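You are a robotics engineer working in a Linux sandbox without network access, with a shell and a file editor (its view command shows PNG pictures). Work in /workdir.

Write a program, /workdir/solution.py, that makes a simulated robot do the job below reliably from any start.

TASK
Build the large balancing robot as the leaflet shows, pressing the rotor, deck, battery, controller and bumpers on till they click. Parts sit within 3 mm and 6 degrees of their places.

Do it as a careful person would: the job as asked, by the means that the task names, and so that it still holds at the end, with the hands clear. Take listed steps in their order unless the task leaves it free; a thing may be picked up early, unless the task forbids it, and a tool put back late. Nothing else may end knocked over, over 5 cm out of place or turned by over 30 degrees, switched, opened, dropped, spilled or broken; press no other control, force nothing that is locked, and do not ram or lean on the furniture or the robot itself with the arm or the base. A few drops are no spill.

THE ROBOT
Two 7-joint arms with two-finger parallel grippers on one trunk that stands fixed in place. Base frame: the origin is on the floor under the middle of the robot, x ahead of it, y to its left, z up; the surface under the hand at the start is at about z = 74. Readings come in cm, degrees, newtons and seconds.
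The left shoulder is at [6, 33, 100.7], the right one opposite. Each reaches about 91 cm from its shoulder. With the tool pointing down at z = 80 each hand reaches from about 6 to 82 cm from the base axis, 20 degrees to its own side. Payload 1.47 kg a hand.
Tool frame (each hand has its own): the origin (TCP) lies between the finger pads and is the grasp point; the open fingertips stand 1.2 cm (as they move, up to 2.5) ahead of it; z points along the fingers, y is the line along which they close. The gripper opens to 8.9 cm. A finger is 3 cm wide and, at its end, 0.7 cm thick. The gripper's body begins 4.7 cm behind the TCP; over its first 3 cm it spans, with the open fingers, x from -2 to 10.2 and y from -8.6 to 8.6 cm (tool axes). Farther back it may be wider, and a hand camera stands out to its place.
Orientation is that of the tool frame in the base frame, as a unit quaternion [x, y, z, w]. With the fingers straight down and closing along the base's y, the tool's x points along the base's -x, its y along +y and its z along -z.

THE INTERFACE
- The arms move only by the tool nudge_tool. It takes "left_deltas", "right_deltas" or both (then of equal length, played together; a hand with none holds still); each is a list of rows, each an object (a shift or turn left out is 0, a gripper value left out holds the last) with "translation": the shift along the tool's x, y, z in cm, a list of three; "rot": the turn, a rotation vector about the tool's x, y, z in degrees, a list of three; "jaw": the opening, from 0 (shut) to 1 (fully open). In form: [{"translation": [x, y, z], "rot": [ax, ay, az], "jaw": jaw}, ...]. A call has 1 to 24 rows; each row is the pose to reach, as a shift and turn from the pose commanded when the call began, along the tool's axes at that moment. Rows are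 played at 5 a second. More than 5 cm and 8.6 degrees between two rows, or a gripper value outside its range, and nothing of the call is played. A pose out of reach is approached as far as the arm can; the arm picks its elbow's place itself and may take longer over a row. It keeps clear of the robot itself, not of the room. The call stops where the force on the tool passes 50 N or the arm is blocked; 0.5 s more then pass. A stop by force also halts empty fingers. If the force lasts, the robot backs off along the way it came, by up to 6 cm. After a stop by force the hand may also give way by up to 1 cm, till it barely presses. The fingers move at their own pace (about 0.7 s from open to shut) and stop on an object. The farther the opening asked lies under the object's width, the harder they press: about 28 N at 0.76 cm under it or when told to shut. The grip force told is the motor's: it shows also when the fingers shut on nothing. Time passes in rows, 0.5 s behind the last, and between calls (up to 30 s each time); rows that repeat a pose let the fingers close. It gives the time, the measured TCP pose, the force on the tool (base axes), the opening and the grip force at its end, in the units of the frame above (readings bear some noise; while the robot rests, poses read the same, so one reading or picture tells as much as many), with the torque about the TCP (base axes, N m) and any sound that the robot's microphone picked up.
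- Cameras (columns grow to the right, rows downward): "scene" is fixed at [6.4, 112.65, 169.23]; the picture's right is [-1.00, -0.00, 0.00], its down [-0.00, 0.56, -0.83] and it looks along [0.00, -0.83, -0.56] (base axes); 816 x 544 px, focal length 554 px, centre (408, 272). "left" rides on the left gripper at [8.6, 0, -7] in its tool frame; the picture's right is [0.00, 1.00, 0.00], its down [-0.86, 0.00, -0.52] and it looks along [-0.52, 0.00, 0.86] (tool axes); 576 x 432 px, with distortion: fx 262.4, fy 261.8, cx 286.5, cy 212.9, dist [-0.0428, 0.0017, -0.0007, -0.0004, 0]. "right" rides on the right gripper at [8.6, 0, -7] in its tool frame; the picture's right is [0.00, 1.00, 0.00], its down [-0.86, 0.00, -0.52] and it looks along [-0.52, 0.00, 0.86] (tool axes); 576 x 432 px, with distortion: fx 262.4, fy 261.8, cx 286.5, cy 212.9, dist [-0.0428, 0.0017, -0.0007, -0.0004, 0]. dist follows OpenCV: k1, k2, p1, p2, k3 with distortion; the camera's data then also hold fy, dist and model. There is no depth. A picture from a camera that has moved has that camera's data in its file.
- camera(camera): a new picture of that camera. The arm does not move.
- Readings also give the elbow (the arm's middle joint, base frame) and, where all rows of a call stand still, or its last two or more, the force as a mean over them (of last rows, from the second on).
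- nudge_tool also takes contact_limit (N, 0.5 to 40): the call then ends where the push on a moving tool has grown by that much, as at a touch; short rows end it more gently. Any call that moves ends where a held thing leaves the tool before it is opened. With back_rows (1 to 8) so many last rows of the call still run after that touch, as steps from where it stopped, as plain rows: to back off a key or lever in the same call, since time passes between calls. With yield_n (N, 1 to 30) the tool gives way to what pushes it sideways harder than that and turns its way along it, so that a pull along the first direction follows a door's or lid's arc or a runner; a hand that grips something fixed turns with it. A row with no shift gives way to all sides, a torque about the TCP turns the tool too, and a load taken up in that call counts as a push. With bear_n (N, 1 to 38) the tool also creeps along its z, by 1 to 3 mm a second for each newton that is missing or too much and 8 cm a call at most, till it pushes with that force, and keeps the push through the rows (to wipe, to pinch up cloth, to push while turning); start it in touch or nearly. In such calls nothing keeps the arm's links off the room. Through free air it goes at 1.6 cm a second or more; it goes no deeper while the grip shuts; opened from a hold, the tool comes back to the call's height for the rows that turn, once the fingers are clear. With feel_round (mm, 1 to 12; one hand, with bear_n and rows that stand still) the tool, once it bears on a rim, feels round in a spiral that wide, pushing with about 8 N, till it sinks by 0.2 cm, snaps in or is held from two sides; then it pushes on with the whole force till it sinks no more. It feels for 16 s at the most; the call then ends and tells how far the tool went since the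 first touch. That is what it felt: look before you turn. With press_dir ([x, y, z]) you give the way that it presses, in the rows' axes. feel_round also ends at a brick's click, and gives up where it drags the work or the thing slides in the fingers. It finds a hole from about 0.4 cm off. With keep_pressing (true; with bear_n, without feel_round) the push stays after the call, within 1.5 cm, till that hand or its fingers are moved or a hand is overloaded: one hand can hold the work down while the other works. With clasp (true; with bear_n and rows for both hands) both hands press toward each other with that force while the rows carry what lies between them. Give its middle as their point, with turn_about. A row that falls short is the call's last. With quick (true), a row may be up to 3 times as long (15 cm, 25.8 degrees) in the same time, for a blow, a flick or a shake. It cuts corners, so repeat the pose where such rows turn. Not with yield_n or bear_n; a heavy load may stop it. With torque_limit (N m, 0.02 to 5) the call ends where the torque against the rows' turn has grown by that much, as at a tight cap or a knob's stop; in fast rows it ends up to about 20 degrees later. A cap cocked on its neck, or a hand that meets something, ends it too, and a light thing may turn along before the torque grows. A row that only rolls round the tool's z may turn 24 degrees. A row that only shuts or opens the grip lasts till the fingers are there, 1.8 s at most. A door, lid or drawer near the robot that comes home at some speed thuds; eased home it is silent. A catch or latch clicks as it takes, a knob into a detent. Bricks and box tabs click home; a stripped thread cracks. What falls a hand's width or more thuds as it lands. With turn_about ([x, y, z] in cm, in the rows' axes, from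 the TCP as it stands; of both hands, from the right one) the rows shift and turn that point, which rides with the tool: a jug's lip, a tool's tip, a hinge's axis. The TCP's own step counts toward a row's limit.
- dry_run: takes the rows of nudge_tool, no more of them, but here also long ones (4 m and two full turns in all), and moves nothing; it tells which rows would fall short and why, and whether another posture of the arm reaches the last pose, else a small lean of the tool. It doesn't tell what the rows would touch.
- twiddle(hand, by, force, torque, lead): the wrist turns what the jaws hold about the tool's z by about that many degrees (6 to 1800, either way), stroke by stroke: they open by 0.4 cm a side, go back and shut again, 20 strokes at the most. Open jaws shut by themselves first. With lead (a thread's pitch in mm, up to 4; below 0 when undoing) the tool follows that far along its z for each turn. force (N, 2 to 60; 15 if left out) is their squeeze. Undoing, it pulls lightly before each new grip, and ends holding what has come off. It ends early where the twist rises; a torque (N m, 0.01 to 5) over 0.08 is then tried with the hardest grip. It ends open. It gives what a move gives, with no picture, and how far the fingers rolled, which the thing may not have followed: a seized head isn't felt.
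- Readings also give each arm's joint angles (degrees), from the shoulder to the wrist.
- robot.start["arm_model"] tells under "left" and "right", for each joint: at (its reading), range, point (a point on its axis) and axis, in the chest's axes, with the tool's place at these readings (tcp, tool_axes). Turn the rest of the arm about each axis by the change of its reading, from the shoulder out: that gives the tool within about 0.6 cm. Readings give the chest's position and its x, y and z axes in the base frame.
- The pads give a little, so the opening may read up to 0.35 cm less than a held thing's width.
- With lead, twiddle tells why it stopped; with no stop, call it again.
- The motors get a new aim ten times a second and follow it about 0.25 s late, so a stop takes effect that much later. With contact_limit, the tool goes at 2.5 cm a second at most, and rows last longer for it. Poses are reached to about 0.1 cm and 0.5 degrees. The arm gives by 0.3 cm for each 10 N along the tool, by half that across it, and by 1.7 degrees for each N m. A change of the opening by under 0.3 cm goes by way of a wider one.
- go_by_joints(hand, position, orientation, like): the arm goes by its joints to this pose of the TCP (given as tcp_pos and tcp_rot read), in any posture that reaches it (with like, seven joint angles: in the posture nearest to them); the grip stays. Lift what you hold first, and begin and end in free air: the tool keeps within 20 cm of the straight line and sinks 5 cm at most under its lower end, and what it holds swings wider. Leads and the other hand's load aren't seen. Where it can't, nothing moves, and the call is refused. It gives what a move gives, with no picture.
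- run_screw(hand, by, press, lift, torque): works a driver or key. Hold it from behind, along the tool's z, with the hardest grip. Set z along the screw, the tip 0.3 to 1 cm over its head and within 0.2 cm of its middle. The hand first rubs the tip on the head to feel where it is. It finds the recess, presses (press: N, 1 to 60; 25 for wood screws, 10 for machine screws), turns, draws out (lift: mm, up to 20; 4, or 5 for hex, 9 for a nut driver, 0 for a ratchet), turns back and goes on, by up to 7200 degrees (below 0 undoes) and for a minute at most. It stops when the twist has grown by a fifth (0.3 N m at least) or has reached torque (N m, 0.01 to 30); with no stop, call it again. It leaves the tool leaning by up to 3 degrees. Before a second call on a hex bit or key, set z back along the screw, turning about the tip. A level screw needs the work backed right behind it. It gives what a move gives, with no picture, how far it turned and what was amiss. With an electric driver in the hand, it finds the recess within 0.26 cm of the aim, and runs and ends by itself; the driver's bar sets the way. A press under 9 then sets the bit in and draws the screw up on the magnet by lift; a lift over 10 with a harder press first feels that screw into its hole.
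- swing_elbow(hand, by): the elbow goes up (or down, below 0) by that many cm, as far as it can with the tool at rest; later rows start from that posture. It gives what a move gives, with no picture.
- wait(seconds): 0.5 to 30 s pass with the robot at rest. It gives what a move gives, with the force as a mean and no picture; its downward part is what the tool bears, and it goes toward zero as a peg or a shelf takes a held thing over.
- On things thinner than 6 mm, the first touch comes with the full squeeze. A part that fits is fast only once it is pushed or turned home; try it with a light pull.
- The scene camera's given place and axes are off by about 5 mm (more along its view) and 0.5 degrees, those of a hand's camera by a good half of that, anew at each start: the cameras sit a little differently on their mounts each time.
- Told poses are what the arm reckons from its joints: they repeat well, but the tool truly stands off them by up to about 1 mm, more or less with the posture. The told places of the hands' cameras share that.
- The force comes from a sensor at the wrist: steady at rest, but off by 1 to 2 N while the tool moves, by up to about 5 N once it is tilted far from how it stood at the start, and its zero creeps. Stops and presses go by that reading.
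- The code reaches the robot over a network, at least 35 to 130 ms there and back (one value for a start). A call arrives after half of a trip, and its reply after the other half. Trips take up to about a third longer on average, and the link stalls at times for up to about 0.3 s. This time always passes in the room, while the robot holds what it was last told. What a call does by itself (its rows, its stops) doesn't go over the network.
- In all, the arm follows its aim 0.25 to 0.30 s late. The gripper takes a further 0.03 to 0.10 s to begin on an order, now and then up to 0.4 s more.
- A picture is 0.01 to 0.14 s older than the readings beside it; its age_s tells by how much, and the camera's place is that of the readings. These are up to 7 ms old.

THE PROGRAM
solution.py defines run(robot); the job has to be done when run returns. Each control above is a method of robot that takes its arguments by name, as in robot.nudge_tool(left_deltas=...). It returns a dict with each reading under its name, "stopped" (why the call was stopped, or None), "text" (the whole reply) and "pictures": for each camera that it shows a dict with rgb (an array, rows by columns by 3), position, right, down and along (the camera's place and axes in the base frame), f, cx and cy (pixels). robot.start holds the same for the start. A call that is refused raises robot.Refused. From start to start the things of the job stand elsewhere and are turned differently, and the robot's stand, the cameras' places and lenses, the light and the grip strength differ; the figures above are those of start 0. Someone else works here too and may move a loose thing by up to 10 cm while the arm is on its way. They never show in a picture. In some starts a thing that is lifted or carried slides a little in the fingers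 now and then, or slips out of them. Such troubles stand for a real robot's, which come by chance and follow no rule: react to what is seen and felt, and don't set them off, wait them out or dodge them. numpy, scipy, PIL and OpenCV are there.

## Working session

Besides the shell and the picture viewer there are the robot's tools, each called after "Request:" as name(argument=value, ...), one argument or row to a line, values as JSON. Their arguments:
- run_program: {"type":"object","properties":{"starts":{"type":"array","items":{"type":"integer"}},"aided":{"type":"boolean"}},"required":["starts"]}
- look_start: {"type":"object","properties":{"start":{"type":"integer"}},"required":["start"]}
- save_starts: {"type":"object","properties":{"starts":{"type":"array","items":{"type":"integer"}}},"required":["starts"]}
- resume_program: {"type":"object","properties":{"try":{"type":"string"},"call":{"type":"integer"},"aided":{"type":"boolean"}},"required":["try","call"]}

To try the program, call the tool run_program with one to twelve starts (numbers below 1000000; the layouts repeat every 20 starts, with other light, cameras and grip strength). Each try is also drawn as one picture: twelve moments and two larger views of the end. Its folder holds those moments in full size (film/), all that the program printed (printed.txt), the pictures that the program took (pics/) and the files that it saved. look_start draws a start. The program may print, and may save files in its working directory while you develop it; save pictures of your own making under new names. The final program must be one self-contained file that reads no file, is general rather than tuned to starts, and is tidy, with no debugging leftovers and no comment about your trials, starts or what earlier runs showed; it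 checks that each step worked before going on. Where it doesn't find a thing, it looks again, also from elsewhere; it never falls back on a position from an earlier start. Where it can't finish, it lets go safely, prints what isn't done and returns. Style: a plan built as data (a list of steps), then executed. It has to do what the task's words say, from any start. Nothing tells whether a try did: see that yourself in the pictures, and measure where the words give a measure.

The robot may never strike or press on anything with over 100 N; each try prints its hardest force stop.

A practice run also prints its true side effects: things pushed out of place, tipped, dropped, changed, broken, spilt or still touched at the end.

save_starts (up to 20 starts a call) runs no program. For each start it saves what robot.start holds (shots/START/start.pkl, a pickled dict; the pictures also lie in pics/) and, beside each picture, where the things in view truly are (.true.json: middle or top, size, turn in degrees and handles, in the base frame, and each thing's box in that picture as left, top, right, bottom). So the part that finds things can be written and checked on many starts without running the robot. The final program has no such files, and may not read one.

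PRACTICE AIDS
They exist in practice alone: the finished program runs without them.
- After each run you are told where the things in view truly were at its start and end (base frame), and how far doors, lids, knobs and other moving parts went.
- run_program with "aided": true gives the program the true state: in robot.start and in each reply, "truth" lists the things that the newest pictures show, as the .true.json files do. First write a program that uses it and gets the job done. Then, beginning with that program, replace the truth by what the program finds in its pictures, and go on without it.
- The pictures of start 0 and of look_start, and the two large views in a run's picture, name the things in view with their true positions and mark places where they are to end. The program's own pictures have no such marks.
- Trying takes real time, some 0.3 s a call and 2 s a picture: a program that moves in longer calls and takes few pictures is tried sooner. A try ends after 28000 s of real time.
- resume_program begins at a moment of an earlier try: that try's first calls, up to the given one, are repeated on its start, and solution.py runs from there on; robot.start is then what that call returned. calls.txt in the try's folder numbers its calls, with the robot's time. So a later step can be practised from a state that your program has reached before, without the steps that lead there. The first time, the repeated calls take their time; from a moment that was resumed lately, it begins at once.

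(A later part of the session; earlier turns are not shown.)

```bash
cd /workdir; ls; ls src dev runs | head -100; wc -l src/*.py
```

```text
dev
mkdev.sh
pics
runs
shots
solution.py
src
src_old_1515
start0
v
dev:
camlib.py
crop.py
data.py
dr.py
dv.py
e1.py
hv.py
hv2.py
mock.py
mont.py
ortho.py
pfit.py
show.py
t1.py
t10.py
t11.py
t12.py
t13.py
t2.py
t3.py
t4.py
t5.py
t6.py
t7.py
t8.py
t9.py
trace.py
x1.py
x2.py
x3.py
x4.py
x5.py
xlib.py

runs:
002_start1
003_start0
004_start0
005_start0
006_start0
007_start0
007_start1
007_start13
007_start16
007_start3
007_start6
007_start9
008_start0
009_start0
010_start0
011_start0
012_start0
013_start0
014_start12
014_start13
014_start3
014_start8
015_start0
015_start5
015_start8
016_start0
016_start2
016_start6
017_start0
017_start13
017_start3

src:
a_geom.py
b_models.py
c_vision.py
d_find.py
d_stray.py
e_arm.py
f_plan.py
g_bench.py
h_choose.py
i_build.py
z_main.py
  229 src/a_geom.py
  126 src/b_models.py
  207 src/c_vision.py
  124 src/d_find.py
  126 src/d_stray.py
  197 src/e_arm.py
   81 src/f_plan.py
  201 src/g_bench.py
  243 src/h_choose.py
  276 src/i_build.py
   14 src/z_main.py
 1824 total
```

```bash
cd /workdir; cat src/a_geom.py src/b_models.py
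```

```text
"""Builds the large balancing robot as its leaflet shows.

Every part is found and measured with the hand cameras, by fitting a model of it to the edges in
the pictures. The job is the list PLAN; each step is picked, aligned, pushed home and checked.
Lengths are in cm, angles in degrees and forces in newtons.
"""
import contextlib
import functools
import itertools
import re
from collections import Counter
from dataclasses import dataclass, replace

import cv2
import numpy as np
from scipy.ndimage import gaussian_filter1d
from scipy.spatial.distance import cdist
from scipy.spatial.transform import Rotation

TABLE_Z = 74.0
EPS = 1e-9


# ---------------------------------------------------------------- poses

def pose(x=0.0, y=0.0, z=0.0, yaw=0.0, pitch=0.0, roll=0.0):
    T = np.eye(4)
    T[:3, :3] = Rotation.from_euler('ZYX', [yaw, pitch, roll], degrees=True).as_matrix()
    T[:3, 3] = x, y, z
    return T


def twist(v):
    """The pose of a shift v[:3] and a rotation vector v[3:] (degrees)."""
    T = np.eye(4)
    T[:3, :3] = Rotation.from_rotvec(v[3:], degrees=True).as_matrix()
    T[:3, 3] = v[:3]
    return T


def untwist(T):
    return np.r_[T[:3, 3], Rotation.from_matrix(T[:3, :3]).as_rotvec(degrees=True)]


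def inv(T):
    out = np.eye(4)
    out[:3, :3] = T[:3, :3].T
    out[:3, 3] = -T[:3, :3].T @ T[:3, 3]
    return out


def apply(T, points):
    return np.asarray(points, float) @ T[:3, :3].T + T[:3, 3]


def yaw_of(T):
    return float(np.degrees(np.arctan2(T[1, 0], T[0, 0])))


def wrap(angle, period=360.0):
    return (angle + period / 2) % period - period / 2


def raised(T, dz):
    return pose(z=dz) @ T


def unit(v):
    return v / (np.linalg.norm(v, axis=-1, keepdims=True) + EPS)


def about(point, change):
    """A change of pose, made about a point instead of the origin."""
    return pose(*point) @ change @ pose(*np.negative(point))


def turn_onto(a, b):
    """The shortest turn that brings direction a onto direction b."""
    return twist(np.r_[0, 0, 0, Rotation.align_vectors([b], [a])[0].as_rotvec(degrees=True)])


def ranked(options):
    """The options that can be done, each a tuple led by its cost, the cheapest first."""
    return sorted((option for option in options if option[0] < np.inf), key=lambda option: option[0])


# ---------------------------------------------------------------- solids

# name: (R, G, B) in a balanced picture, and the spread of log brightness, redness and blueness
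COLOURS = {
    'table': ((75, 112, 88), (0.5, 0.08, 0.07)), 'white': ((168, 175, 167), (0.25, 0.07, 0.06)),
    'grey': ((122, 124, 116), (0.6, 0.08, 0.08)), 'steel': ((112, 115, 103), (0.5, 0.12, 0.12)),
    'black': ((32, 33, 29), (0.6, 0.13, 0.13)), 'brass': ((112, 90, 22), (0.8, 0.14, 0.35)),
    'orange': ((155, 90, 32), (0.6, 0.13, 0.25)), 'blue': ((36, 66, 108), (0.6, 0.25, 0.2)),
    'board': ((33, 82, 42), (0.5, 0.3, 0.18)), 'wood': ((115, 97, 64), (0.5, 0.08, 0.1)),
    'red': ((173, 55, 45), (0.5, 0.3, 0.2)), 'paper': ((160, 158, 136), (0.4, 0.07, 0.07)),
    'teal': ((42, 112, 94), (0.5, 0.2, 0.1)), 'unsure': ((0, 0, 0), (1, 1, 1)),
}
COLOUR_ID = {name: i for i, name in enumerate(COLOURS)}
PALETTE, SPREAD = (np.array(column, float) for column in zip(*COLOURS.values()))


class Solid:
    """A convex prism: an anticlockwise outline drawn up from z0 to z1, then moved by `frame`."""

    def __init__(self, outline, z0, z1, colour, frame=np.eye(4)):
        outline = np.asarray(outline, float)
        low = np.c_[outline, np.full(len(outline), z0)]
        high = np.c_[outline, np.full(len(outline), z1)]
        along = np.roll(low, -1, 0) - low
        normals = np.r_[unit(np.cross(along, [0, 0, 1])), [[0, 0, -1], [0, 0, 1]]]
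        self.normals = normals @ frame[:3, :3].T
        self.offsets = np.sum(self.normals * apply(frame, np.r_[low, low[:1], high[:1]]), 1)
        low, high = apply(frame, low), apply(frame, high)
        self.edges = [*zip(low, np.roll(low, -1, 0)), *zip(high, np.roll(high, -1, 0)),
                      *zip(low, high)]
        self.corners = np.r_[low, high]
        self.centre = self.corners.mean(0)
        self.radius = np.linalg.norm(self.corners - self.centre, axis=1).max()
        self.colour = COLOUR_ID[colour]

    def hit(self, origin, rays):
        """How far along each ray the solid is met (inf where it is missed)."""
        slope = rays @ self.normals.T
        gap = self.offsets - self.normals @ origin
        t = gap / np.where(np.abs(slope) < EPS, EPS, slope)
        enter = np.where(slope < 0, t, -np.inf).max(1)
        leave = np.where(slope >= 0, t, np.inf).min(1)
        return np.where((enter < leave) & (enter > 0), enter, np.inf)

    def distance(self, points):
        """A lower bound of each point's distance from the solid."""
        return (points @ self.normals.T - self.offsets).max(1)


def box(x, y, size_x, size_y, z0, z1, colour, frame=np.eye(4)):
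    corners = np.array([[-1, -1], [1, -1], [1, 1], [-1, 1]]) * [size_x / 2, size_y / 2]
    return Solid(corners + [x, y], z0, z1, colour, frame)


def disc(x, y, diameter, z0, z1, colour, frame=np.eye(4)):
    sides = 10 if diameter < 1 else 20 if diameter < 4 else 36
    angles = np.arange(sides) * 2 * np.pi / sides
    radius = diameter / (1 + np.cos(np.pi / sides))
    return Solid(radius * np.c_[np.cos(angles), np.sin(angles)] + [x, y], z0, z1, colour, frame)


class Shape:
    """A union of solids, with points spread along their edges."""

    def __init__(self, solids, spacing=0.15):
        self.solids = solids
        points, tangents = [], []
        for a, b in itertools.chain(*(solid.edges for solid in solids)):
            count = int(round(np.linalg.norm(b - a) / spacing))
            points += [a + (b - a) * (k + 0.5) / count for k in range(count)]
            tangents += [unit(b - a)] * count
        self.points, self.tangents = np.array(points), np.array(tangents)
        self.spacing = spacing
        self.corners = np.concatenate([solid.corners for solid in solids])
        self.outline = np.r_[self.corners, self.points[::max(1, int(0.6 / spacing))]]
        self.centres = np.array([solid.centre for solid in solids])
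        self.radii = np.array([solid.radius for solid in solids])
        self.low, self.high = self.corners.min(0), self.corners.max(0)
        self.middle = (self.low + self.high) / 2
        self.radius = np.linalg.norm(self.corners - self.middle, axis=1).max()

    def distance(self, points):
        return np.min([solid.distance(points) for solid in self.solids], 0)


@dataclass(eq=False)
class Thing:
    kind: str
    shape: Shape
    pose: np.ndarray
    base: 'Thing' = None         # the rack or floor plate that it stands on
    origin: np.ndarray = None    # the pose from which it was last picked up

    def outline(self):
        return apply(self.pose, self.shape.outline)

    def middle(self):
        return apply(self.pose, self.shape.middle)

    def tilt(self):
        return float(np.degrees(np.arccos(np.clip(self.pose[2, 2], -1, 1))))

    def is_tall(self):
        return self.shape.high[2] > 2.5

    def lowest(self):
        return apply(self.pose, self.shape.corners)[:, 2].min()


def move(things, change):
    for thing in things:
        thing.pose = twist(untwist(change @ thing.pose))


def gap(a, b):
    """The room between two things, or a lower bound of it; below 0 where they overlap."""
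    room = 5.0
    if np.linalg.norm(a.middle() - b.middle()) > a.shape.radius + b.shape.radius + room:
        return room
    for one, other in ((a, b), (b, a)):
        points = apply(inv(other.pose) @ one.pose, one.shape.outline)
        points = points[np.all((points > other.shape.low - room) & (points < other.shape.high + room), 1)]
        if len(points):
            room = min(room, other.shape.distance(points).min())
    return room


def cast(things, origin, rays):
    """Distance and colour of what each unit ray meets first; the table lies behind all."""
    depth = np.full(len(rays), np.inf)
    colour = np.full(len(rays), COLOUR_ID['table'])
    for thing in things:
        start, local = apply(inv(thing.pose), origin), rays @ thing.pose[:3, :3]
        towards = thing.shape.centres - start
        squared = np.sum(towards ** 2, 1) - thing.shape.radii ** 2
        near = local @ towards.T > np.where(squared > 0, np.sqrt(np.abs(squared)), -np.inf)
        for k in np.flatnonzero(near.any(0)):
            solid, rows = thing.shape.solids[k], np.flatnonzero(near[:, k])
            t = solid.hit(start, local[rows])
            closer = t < depth[rows]
            depth[rows[closer]], colour[rows[closer]] = t[closer], solid.colour
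    return depth, colour


# ---------------------------------------------------------------- the parts

SIDE = 14.6
ROD_AT = 6.5
CORNERS = [(-ROD_AT, -ROD_AT), (ROD_AT, -ROD_AT), (ROD_AT, ROD_AT), (-ROD_AT, ROD_AT)]
STANDOFFS = [(-1.4, 4.1), (1.4, 4.1), (-2.0, -3.9), (2.0, -3.9)]
FLOOR_TOP = 1.58
POST_LENGTH = 12.1
POST_PINS, FACE_SLOTS = (-6.9, -2.3, 2.3, 6.9), (-8.4, -2.8, 2.8, 8.4)
UPRIGHT = pose(z=POST_LENGTH / 2, roll=90)


def crossed_frame(side, bar, brace, hub, z0, z1, colour, frame=np.eye(4)):
    """A square frame with two diagonal braces and a square hub."""
    bars = [box(0, (side - bar) / 2, side, bar, z0, z1, colour, frame @ pose(yaw=yaw))
            for yaw in (0, 90, 180, 270)]
    braces = [box(0, 0, (side - bar) * 2 ** 0.5, brace, z0, z1, colour, frame @ pose(yaw=yaw))
              for yaw in (45, -45)]
    return bars + braces + [box(0, 0, hub, hub, z0, z1, colour, frame)]


def walls(x, y, size_x, size_y, thickness, z0, z1, colour):
    return [solid for s in (-0.5, 0.5) for solid in (
        box(x + s * (size_x - thickness), y, thickness, size_y, z0, z1, colour),
        box(x, y + s * (size_y - thickness), size_x, thickness, z0, z1, colour))]


def floor_solids():
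    top = FLOOR_TOP
    solids = [box(0, 0, SIDE, SIDE, top - 0.06, top, 'white'), box(0, 0, SIDE - 0.1, SIDE - 0.1, 1.35, top - 0.06, 'table'),
              box(0, 7.06, 10.4, 0.52, top - 0.05, top + 0.01, 'blue'),
              box(7.06, 0, 0.52, 10.4, top - 0.05, top + 0.01, 'blue'),
              disc(0, 0, 3.58, top, 2.4, 'black'), disc(0, 0, 0.5, 2.4, 4.0, 'unsure')]
    for x, y in CORNERS:
        solids += [disc(x, y, 2.2, 0, 1.35, 'unsure'), disc(x, y, 0.5, top, 15.0, 'unsure'),
                   box(x, y, 1.7, 1.7, top - 0.01, top + 0.02, 'unsure')]
    for x, y in STANDOFFS:
        solids += [disc(x, y, 0.6, top, 4.8, 'brass'), disc(x, y, 0.4, 4.8, 5.6, 'unsure')]
    return solids


def deck_solids():
    return [box(0, 0, 5.62, 9.15, 0, 0.4, 'orange'), *walls(0, 1.95, 3.95, 2.55, 0.2, 0.4, 1.55, 'orange'),
            box(0, 1.95, 1.9, 0.7, 0.39, 0.45, 'black'), box(0, -1.22, 2.57, 0.88, 0.4, 1.25, 'black'),
            box(0, -2.73, 3.78, 0.88, 0.4, 1.25, 'black')]


def controller_solids():
    return [box(0, 0, 4.2, 2.6, 0.85, 1.02, 'board'), box(0, 0.75, 2.1, 0.48, 0, 0.85, 'black'),
            box(0, -0.75, 3.38, 0.48, 0, 0.85, 'black'), box(-0.75, 0, 1.9, 1.08, 1.02, 1.35, 'grey'),
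            disc(1.2, 0, 0.8, 1.02, 2.02, 'black')]


def post_solids():
    return [box(0, 0, 0.8, 0.8, 0, POST_LENGTH, 'black')] + [
        box(x, y, 0.57, 0.57, 0, POST_LENGTH, 'black') for x in (-0.5, 0.5) for y in (-0.5, 0.5)]


def face_solids(colour):
    return crossed_frame(POST_LENGTH - 0.02, 1.2, 1.4, 3.6, -0.15, 0.15, colour, UPRIGHT)


SHAPES = {
    'floor': Shape(floor_solids()),
    'rotor': Shape([disc(0, 0, 7.57, 0, 0.45, 'brass'), disc(0, 0, 2.0, 0.45, 1.47, 'brass'),
                    disc(0, 0, 0.52, 1.46, 1.48, 'black')]),
    'deck': Shape(deck_solids()),
    'battery': Shape([box(0, 0, 3.3, 1.95, 0, 6.3, 'black'), box(0, 0, 3.2, 1.96, 3.9, 5.2, 'teal')]),
    'controller': Shape(controller_solids(), 0.1),
    'post': Shape(post_solids()),
    'drive face': Shape(face_solids('blue') + [disc(0, 0, 7.55, 1.05, 1.48, 'brass', UPRIGHT),
                                               disc(0, 0, 3.5, 0.15, 1.05, 'black', UPRIGHT)]),
    'plain face': Shape(face_solids('steel')),
    'top': Shape(crossed_frame(SIDE, 1.62, 1.42, 3.63, 0.27, 0.3, 'grey')
                 + [disc(0, 0, 2.5, 0.3, 1.62, 'black'), disc(0, 0, 1.55, 1.62, 1.82, 'red')]),
    'bumper': Shape([disc(0, 0, 2.19, 0, 1.0, 'grey'), disc(0, 0, 1.98, 1.0, 1.22, 'grey'),
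                     disc(0, 0, 1.2, 1.22, 1.42, 'grey')], 0.1),
    'post rack': Shape([box(0, 0, 4.95, 18.0, 0, 1.4, 'wood')]
                       + [disc(0, y, 0.45, 1.4, 3.9, 'unsure') for y in POST_PINS]),
    'face rack': Shape([box(0, 0, 13.2, 21.0, 0, 1.2, 'wood')]
                       + [box(x, y + side, 2.0, 0.5, 1.2, 3.3, 'unsure')
                          for x in (-5.4, 5.4) for y in FACE_SLOTS for side in (-0.45, 0.45)]),
    'leaflet': Shape([box(0, 14.85, 42, 29.7, -0.3, 0, 'paper', pose(z=0.3, roll=60)),
                      box(0, 10.5, 42, 20, 0, 0.3, 'unsure'), box(0, 15.5, 42, 1, 0, 25, 'unsure')], 0.4),
    'shoulder': Shape([disc(0, 0, 15, 0, 34, 'unsure')], 1.0),
}
RACKED = {
    'post rack': [('post', pose(0, y, 1.4)) for y in POST_PINS],
    'face rack': [('drive face' if y > 0 else 'plain face', pose(0, y, 1.2)) for y in FACE_SLOTS],
}


def unpacked(kind):
    """A thing of this kind, facing the robot, and what stands in it."""
    first = Thing(kind, SHAPES[kind], pose(z=TABLE_Z, yaw=-90))
    return [first] + [Thing(part, SHAPES[part], first.pose @ T, first) for part, T in RACKED.get(kind, [])]


def tip_reach(width):
    """How far the fingertips stand ahead of the TCP: the fingers swing on 5.5 cm links."""
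    return float(np.sqrt(5.5 ** 2 - (width / 2 - 0.94) ** 2) - 3.0)


@functools.cache
def hand_mask(width, margin=0.12):
    """What of the gripper hides things from its camera at this opening, in the tool frame."""
    tip = tip_reach(width)
    solids = [box(0.6, 0, 5.6, 10.6, -9, -4.55, 'unsure')]
    for side in (-1, 1):
        solids += [box(0, side * (width / 2 + 0.3), 3 + 2 * margin, 0.6 + 2 * margin, tip - 3.7, tip + margin, 'unsure'),
                   box(0, side * (width / 2 + 0.7), 2.6, 1.5, tip - 5, tip - 0.8, 'unsure'),
                   box(0, side * (width / 4 + 3.2), 3.0, 6.4, -5, tip - 3.4, 'unsure')]
    return Shape(solids, 2.0)


@functools.cache
def hand_body(width):
    """The room that the gripper and its camera take at this opening, drawn on far up the arm."""
    solids = [box(0, 0, 7.2, 10.8, -30, -4.7, 'unsure'), box(7.3, 0, 7.8, 3.0, -30, -6.1, 'unsure'),
              box(-4.6, 0, 3.0, 3.2, -30, -7.9, 'unsure')]
    for yaw in (0, 180):
        frame = pose(yaw=yaw) @ pose(y=width / 2, z=tip_reach(width), yaw=90, roll=-90)
        solids += [Solid([(0, 0), (0.6, 0), (1.2, 1), (1.2, 3.4), (0, 3.4)], -1.5, 1.5, 'unsure', frame),
                   Solid([(0, 3.4), (1.6, 3.4), (5.2, 5.6), (5.2, 30), (0, 30)], -1.5, 1.5, 'unsure', frame)]
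    return Shape(solids, 0.6)
```

```bash
cd /workdir; cat src/c_vision.py src/d_find.py
```

```text
# ---------------------------------------------------------------- pictures and model fitting

CAMERA_MOUNT = pose(8.6, 0, -7) @ pose(pitch=-31.14) @ pose(yaw=90)


def balanced(rgb):
    """The picture with brightness and colour cast taken out, judged by the green table."""
    image = rgb.astype(np.float32)
    pixels = cv2.resize(image, None, fx=0.25, fy=0.25, interpolation=cv2.INTER_AREA).reshape(-1, 3)
    r, g, b = pixels.T
    green = (g > 1.15 * r) & (g > 0.98 * b) & (g > 45)
    if green.sum() < 200:
        return image
    return image * (PALETTE[COLOUR_ID['table']] / np.median(pixels[green], 0)).astype(np.float32)


class View:
    """A hand camera's picture. `mount` corrects where the camera is told to be."""

    def __init__(self, picture, tcp, mount, fingers):
        self.image = balanced(picture['rgb'])
        u, _, vt = np.linalg.svd(np.array([picture[k] for k in ('right', 'down', 'along')], float).T)
        self.tool = np.eye(4)
        self.tool[:3, :3], self.tool[:3, 3] = u @ vt @ CAMERA_MOUNT[:3, :3].T, tcp
        self.told = self.tool @ CAMERA_MOUNT
        self.mount, self.pose = mount, self.told @ mount
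        self.focal = np.array([picture['f'], picture['fy']])
        self.middle = np.array([picture['cx'], picture['cy']])
        self.dist = np.array(picture['dist'], float)
        self.fingers, self.others = fingers, []

    def project(self, points):
        """Pixels of points in the base frame; far outside for what the lens cannot see."""
        local = apply(inv(self.pose), points)
        x, y = (local[:, :2] / np.maximum(local[:, 2:], 0.5)).T
        k1, k2, p1, p2 = self.dist[:4]
        r2 = x * x + y * y
        gain = 1 + k1 * r2 + k2 * r2 * r2
        bent = np.c_[x * gain + 2 * p1 * x * y + p2 * (r2 + 2 * x * x),
                     y * gain + p1 * (r2 + 2 * y * y) + 2 * p2 * x * y]
        return np.where(((local[:, 2] > 0.5) & (r2 < 4))[:, None], bent * self.focal + self.middle, -99)

    def inside(self, pixels, margin=0):
        height, width = self.image.shape[:2]
        return np.all((pixels >= margin) & (pixels <= [width - 1 - margin, height - 1 - margin]), -1)

    def sample(self, pixels, image=None):
        return cv2.remap(self.image if image is None else image, pixels.astype(np.float32), None,
                         cv2.INTER_LINEAR, borderMode=cv2.BORDER_REPLICATE)

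    def rays(self, pixels):
        (fx, fy), (cx, cy) = self.focal, self.middle
        flat = cv2.undistortPoints(pixels.reshape(-1, 1, 2).astype(float),
                                   np.array([[fx, 0, cx], [0, fy, cy], [0, 0, 1]]), self.dist)[:, 0]
        return unit(np.c_[flat, np.ones(len(flat))] @ self.pose[:3, :3].T)

    def occluders(self, scene):
        own = Thing('hand', self.fingers, self.pose @ inv(self.mount) @ inv(CAMERA_MOUNT))
        return [*scene, own, *self.others]


def colour_axes():
    """For each pair of colours, the weights on R, G and B that tell them apart despite shading."""
    axes = np.zeros((len(PALETTE), len(PALETTE), 3))
    for (i, a), (j, b) in itertools.permutations(enumerate(PALETTE), 2):
        spread = 8.0 ** 2 * np.eye(3) + 0.15 ** 2 * (np.outer(a, a) + np.outer(b, b))
        weights = np.linalg.solve(spread, b - a)
        axes[i, j] = weights / (weights @ (b - a))
    return axes


COLOUR_AXES = colour_axes()


class Edges:
    """The edges of a thing that a view should show: where its colour meets another."""

    def __init__(self, view, thing, scene):
        self.view, self.thing = view, thing
        eye = view.pose[:3, 3]
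        points = apply(thing.pose, thing.shape.points)
        keep = np.flatnonzero(view.inside(view.project(points), 6))
        self.local = np.zeros((0, 3))
        if not len(keep):
            return
        pixel = np.median(np.linalg.norm(points[keep] - eye, axis=1)) / view.focal[0]
        keep = keep[::max(1, int(2.5 * pixel / thing.shape.spacing))]
        depth = np.linalg.norm(points[keep] - eye, axis=1)
        rays = (points[keep] - eye) / depth[:, None]
        across = np.cross(thing.shape.tangents[keep] @ thing.pose[:3, :3].T, rays)
        things = view.occluders([thing, *(other for other in scene if other is not thing)])
        rows = np.flatnonzero((cast(things, eye, rays)[0] > depth - 0.04)
                              & (np.linalg.norm(across, axis=1) > 0.15))
        across = unit(across[rows]) / view.focal[0]
        beside = np.concatenate([unit(rays[rows] + k * across) for k in (-1.6, -0.1, 0.1, 1.6)])
        far_a, a, b, far_b = cast(things, eye, beside)[1].reshape(4, -1)
        good = (a != b) & (a == far_a) & (b == far_b) & (np.maximum(a, b) != COLOUR_ID['unsure'])
        self.local = thing.shape.points[keep[rows[good]]]
        self.tangents = thing.shape.tangents[keep[rows[good]]]
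        self.colours = a[good], b[good]

    def __len__(self):
        return len(self.local)

    def measure(self, reach):
        """Looks up to `reach` pixels to either side of each edge point for the edge.

        Gives the points, how many pixels each moves across its edge per cm of shift, the pixels
        by which the edge was found off, and how clear it was (0 to 1).
        """
        view, T = self.view, self.thing.pose
        points, tangents = apply(T, self.local), self.tangents @ T[:3, :3].T
        pixels = view.project(points)
        jacobian = np.stack([view.project(points + d) - pixels for d in 0.01 * np.eye(3)], 2) * 100
        along = unit(np.einsum('nij,nj->ni', jacobian, tangents))
        normal = np.c_[-along[:, 1], along[:, 0]]
        across = np.einsum('nij,nj->ni', jacobian, np.cross(tangents, points - view.pose[:3, 3]))
        normal *= np.sign(np.sum(normal * across, 1))[:, None]
        steps = np.arange(-reach - 3, reach + 3.1, 0.5)
        lines = pixels[:, None] + steps[None, :, None] * normal[:, None]
        profile = sum(view.sample(lines + k * along[:, None]) for k in (-1, 0, 1)) / 3
        signal = np.einsum('nsc,nc->ns', profile, COLOUR_AXES[self.colours])
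        slope = 2 * gaussian_filter1d(signal, 1.6, axis=1, order=1, mode='nearest')
        left, mid, right = slope[:, 5:-7], slope[:, 6:-6], slope[:, 7:-5]
        merit = np.where((mid >= left) & (mid > right), np.minimum(mid, 0.2), 0)
        merit = merit * (1 - 0.5 * (steps[6:-6] / reach) ** 2)
        rows, best = np.arange(len(points)), merit.argmax(1)
        left, mid, right = left[rows, best], mid[rows, best], right[rows, best]
        bend = np.minimum(left - 2 * mid + right, -EPS)
        offset = steps[6 + best] + np.clip(0.25 * (left - right) / bend, -0.5, 0.5)
        clear = np.clip((mid - 0.04) / 0.1, 0, 1) * (merit[rows, best] > 0) * view.inside(pixels, 2)
        return points, np.einsum('ni,nij->nj', normal, jacobian), offset, clear

    def found(self):
        """How many of the edge points the picture bears out."""
        if not len(self):
            return 0.0
        _, _, offset, clear = self.measure(3)
        return float(np.sum((clear > 0.2) * np.exp(-(offset / 1.2) ** 2)))


def twist_columns(frame, points, gradient):
    """Pixels that edge points move per cm and degree of a twist in `frame`."""
    turn = np.radians(np.cross(points - frame[:3, 3], gradient))
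    return np.c_[gradient @ frame[:3, :3], turn @ frame[:3, :3]]


def robust_solve(A, offset, clear, sigma, drift, scale):
    """The step that best explains the offsets, given how far each unknown may drift in all."""
    step = np.zeros(len(sigma))
    for width in (2 * scale, scale, scale, scale, scale):
        weight = clear / (1 + ((offset - A @ step) / width) ** 2) ** 2
        H = A.T @ (A * weight[:, None]) + np.diag(sigma ** -2.0)
        step = np.linalg.solve(H, A.T @ (weight * offset) - drift / sigma ** 2)
    return step


def fit(things, views, scene, sigma, reaches=(8, 4, 2, 2), frame=None):
    """Moves the things, as one, to where the views show them; gives the share of edges that fit.

    `sigma` is how far they may be off along and about each axis of `frame` (the first thing's).
    """
    sigma = np.asarray(sigma, float)
    start = frame = things[0].pose if frame is None else frame
    for reach in reaches:
        seen = [edges for view in views for thing in things if len(edges := Edges(view, thing, scene))]
        if sum(map(len, seen)) < 8:
            return 0.0
        for _ in range(2):
            points, gradient, offset, clear = map(np.concatenate, zip(*(e.measure(reach) for e in seen)))
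            step = robust_solve(twist_columns(frame, points, gradient), offset, clear, sigma,
                                untwist(inv(start) @ frame), 0.5 * reach)
            move(things, frame @ twist(step) @ inv(frame))
            frame = frame @ twist(step)
    return sum(edges.found() for edges in seen) / sum(map(len, seen))


def calibrate(views, things, scene, mount, reaches=(6, 4, 3, 2, 2)):
    """Fits how the camera sits on its hand, together with the things that lie on the table."""
    sigma = np.array([0.3] * 3 + [0.3] * 3 + [2, 2, 0.01, 0.02, 0.02, 5] * len(things)
                     + [0.01] * 3 * len(views))
    first_slip = 6 + 6 * len(things)
    slips = np.zeros((len(views), 3))
    starts = [thing.pose for thing in things]
    for reach in reaches:
        blocks = []
        for (v, view), (k, thing) in itertools.product(enumerate(views), enumerate(things)):
            edges = Edges(view, thing, scene)
            if len(edges):
                points, gradient, offset, clear = edges.measure(reach)
                A = np.zeros((len(points), len(sigma)))
                A[:, :6] = -twist_columns(view.pose, points, gradient)
                A[:, 6 + 6 * k:12 + 6 * k] = twist_columns(thing.pose, points, gradient)
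                A[:, first_slip + 3 * v:first_slip + 3 * v + 3] = -gradient
                blocks.append((A, offset, clear))
        drift = np.concatenate([untwist(mount), *(untwist(inv(start) @ thing.pose)
                                                  for start, thing in zip(starts, things)), *slips])
        step = robust_solve(*map(np.concatenate, zip(*blocks)), sigma, drift, 0.5 * reach)
        mount = mount @ twist(step[:6])
        slips += step[first_slip:].reshape(-1, 3)
        for k, thing in enumerate(things):
            thing.pose = thing.pose @ twist(step[6 + 6 * k:12 + 6 * k])
        for view, slip in zip(views, slips):
            view.mount, view.pose = mount, pose(*slip) @ view.told @ mount
    return mount



# ---------------------------------------------------------------- finding things on the table

CELL = 0.35
GRID = np.stack(np.meshgrid(np.arange(14, 92, CELL), np.arange(-66, 76, CELL), indexing='ij'), -1)
ON_TABLE = (1.0, 1.0, 0.01, 0.02, 0.02, 8.0)


def tones(rgb):
    """Log brightness, redness and blueness."""
    r, g, b = np.moveaxis(np.log(np.maximum(rgb, 0) + 12), -1, 0)
    return np.stack([(r + g + b) / 3, r - g, b - g], -1)


def likeness(rgb, colour):
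    """How much each pixel looks like a colour of the palette, from 0 to 1."""
    return np.exp(-0.5 * np.sum(((tones(rgb) - tones(PALETTE[colour])) / SPREAD[colour]) ** 2, -1))


def ground(thing):
    """The place on the table under a thing."""
    return pose(*thing.pose[:2, 3], TABLE_Z)


def cells_of(points):
    return np.round((points[:, :2] - GRID[0, 0]) / CELL).astype(np.int32)


def covered(points, margin=0.0):
    """The cells of the grid that lie within the convex hull of these points, or near it."""
    outside = np.ones(GRID.shape[:2], np.uint8)
    cv2.fillConvexPoly(outside, cv2.convexHull(np.fliplr(cells_of(points)).copy()), 0)
    return cv2.distanceTransform(outside, cv2.DIST_L2, 3) * CELL <= margin


def sketch(things):
    """The things from above, with cuts through them and a ring of table: spots by colour and height."""
    centre = ground(things[0])[:3, 3]
    corners = np.concatenate([apply(thing.pose, thing.shape.corners) for thing in things]) - centre
    xs, ys = (np.arange(corners[:, k].min() - 1.5, corners[:, k].max() + 1.5, CELL / 2) for k in (0, 1))
    spots = np.stack(np.meshgrid(xs, ys, indexing='ij'), -1)
    rays = unit(np.c_[spots.reshape(-1, 2), np.full(spots.size // 2, -1e4)])
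    depth, colour = (a.reshape(spots.shape[:2]) for a in cast(things, centre + [0, 0, 1e4], rays))
    height = np.where(np.isfinite(depth), 1e4 + depth * rays[:, 2].reshape(depth.shape), 0).round()
    apart = cv2.distanceTransform((colour == COLOUR_ID['table']).astype(np.uint8), cv2.DIST_L2, 3) * CELL / 2
    usable = ((apart == 0) & (height <= 15)) | ((apart > 0.4) & (apart < 1.4))
    marks = [np.c_[spots[usable], height[usable], colour[usable]]]
    for thing, z in itertools.product(things, (1, 7)):
        points = np.c_[spots[height > z + 2], np.full(np.sum(height > z + 2), z)]
        for solid in thing.shape.solids:
            cut = points[solid.distance(apply(inv(thing.pose), points + centre)) < 0]
            marks.append(np.c_[cut, np.full(len(cut), solid.colour)])
    marks = np.concatenate(marks)
    layers = {}
    for c in set(marks[:, 3].astype(int)) - {COLOUR_ID['unsure']}:
        chosen = marks[marks[:, 3] == c]
        if len(chosen) > 0.2 * np.sqrt(colour.size):
            for z in np.unique(chosen[:, 2]):
                layers[c, z] = chosen[chosen[:, 2] == z, :2], 1 / len(chosen)
    return layers


class Survey:
    """Several views laid over one another on level planes above the table."""

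    def __init__(self, views):
        self.views = views
        self.maps, self.planes = {}, {}
        self.open = []
        for view in views:
            height, width = view.image.shape[:2]
            pixels = np.stack(np.meshgrid(np.arange(2, width, 4), np.arange(2, height, 4)), -1)
            depth = cast(view.occluders([]), view.pose[:3, 3], view.rays(pixels))[0]
            free = cv2.erode(np.isinf(depth).reshape(pixels.shape[:2]).astype(np.float32), np.ones((3, 3)))
            self.open.append(cv2.resize(free, (width, height)))

    def plane(self, height):
        if height not in self.planes:
            grid = np.dstack([GRID, np.full(GRID.shape[:2], TABLE_Z + height)])
            self.planes[height] = []
            for view, free in zip(self.views, self.open):
                pixels = view.project(grid.reshape(-1, 3)).reshape(GRID.shape)
                nearness = (40 / np.linalg.norm(grid - view.pose[:3, 3], axis=-1)) ** 4
                weight = view.sample(pixels, free) * view.inside(pixels) * nearness
                self.planes[height].append((view.sample(pixels), weight.astype(np.float32)))
        return self.planes[height]

    def map(self, colour, height):
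        if (colour, height) not in self.maps:
            plane = self.plane(height)
            total = sum(likeness(rgb, colour) * weight for rgb, weight in plane)
            self.maps[colour, height] = np.float32(total / (sum(weight for _, weight in plane) + 0.01))
        return self.maps[colour, height]

    def table(self):
        """The cells of the grid that lie on the table."""
        green = cv2.erode(np.uint8(self.map(COLOUR_ID['table'], 0) > 0.4), np.ones((5, 5)))
        _, labels, stats, _ = cv2.connectedComponentsWithStats(green)
        large = 1 + np.flatnonzero(stats[1:, cv2.CC_STAT_AREA] * CELL ** 2 > 100)
        return covered(GRID[np.isin(labels, large)])

    def matches(self, things, turns, allowed, count):
        """The best places for the things by their colours, as (score, change of pose)."""
        layers = sketch(things)
        radius = max(np.linalg.norm(spots, axis=1).max() for spots, _ in layers.values())
        half = int(radius / CELL) + 1
        colours = {colour for colour, _ in layers}
        best, best_yaw = np.zeros((2, *GRID.shape[:2]))
        for yaw in np.arange(-turns / 2, turns / 2, min(15, 45 / radius)):
            shares = dict.fromkeys(colours, 0)
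            for (colour, height), (spots, weight) in layers.items():
                kernel = np.zeros((2 * half + 1,) * 2, np.float32)
                cells = np.round(spots @ pose(yaw=yaw)[:2, :2].T / CELL).astype(int) + half
                np.add.at(kernel, tuple(cells.T), weight)
                shares[colour] += cv2.filter2D(self.map(colour, height), -1, kernel,
                                               borderType=cv2.BORDER_CONSTANT)
            score = np.prod([np.maximum(share, 0) + 0.01 for share in shares.values()], 0) ** (1 / len(colours))
            best_yaw[score > best] = yaw
            best = np.maximum(best, score)
        peaks = np.argwhere((best == cv2.dilate(best, np.ones((7, 7)))) & (best > 0.1) & allowed)
        peaks = peaks[np.argsort(-best[tuple(peaks.T)])[:count]]
        return [(best[i, j], pose(*GRID[i, j], TABLE_Z, best_yaw[i, j]) @ inv(ground(things[0])))
                for i, j in peaks]
```

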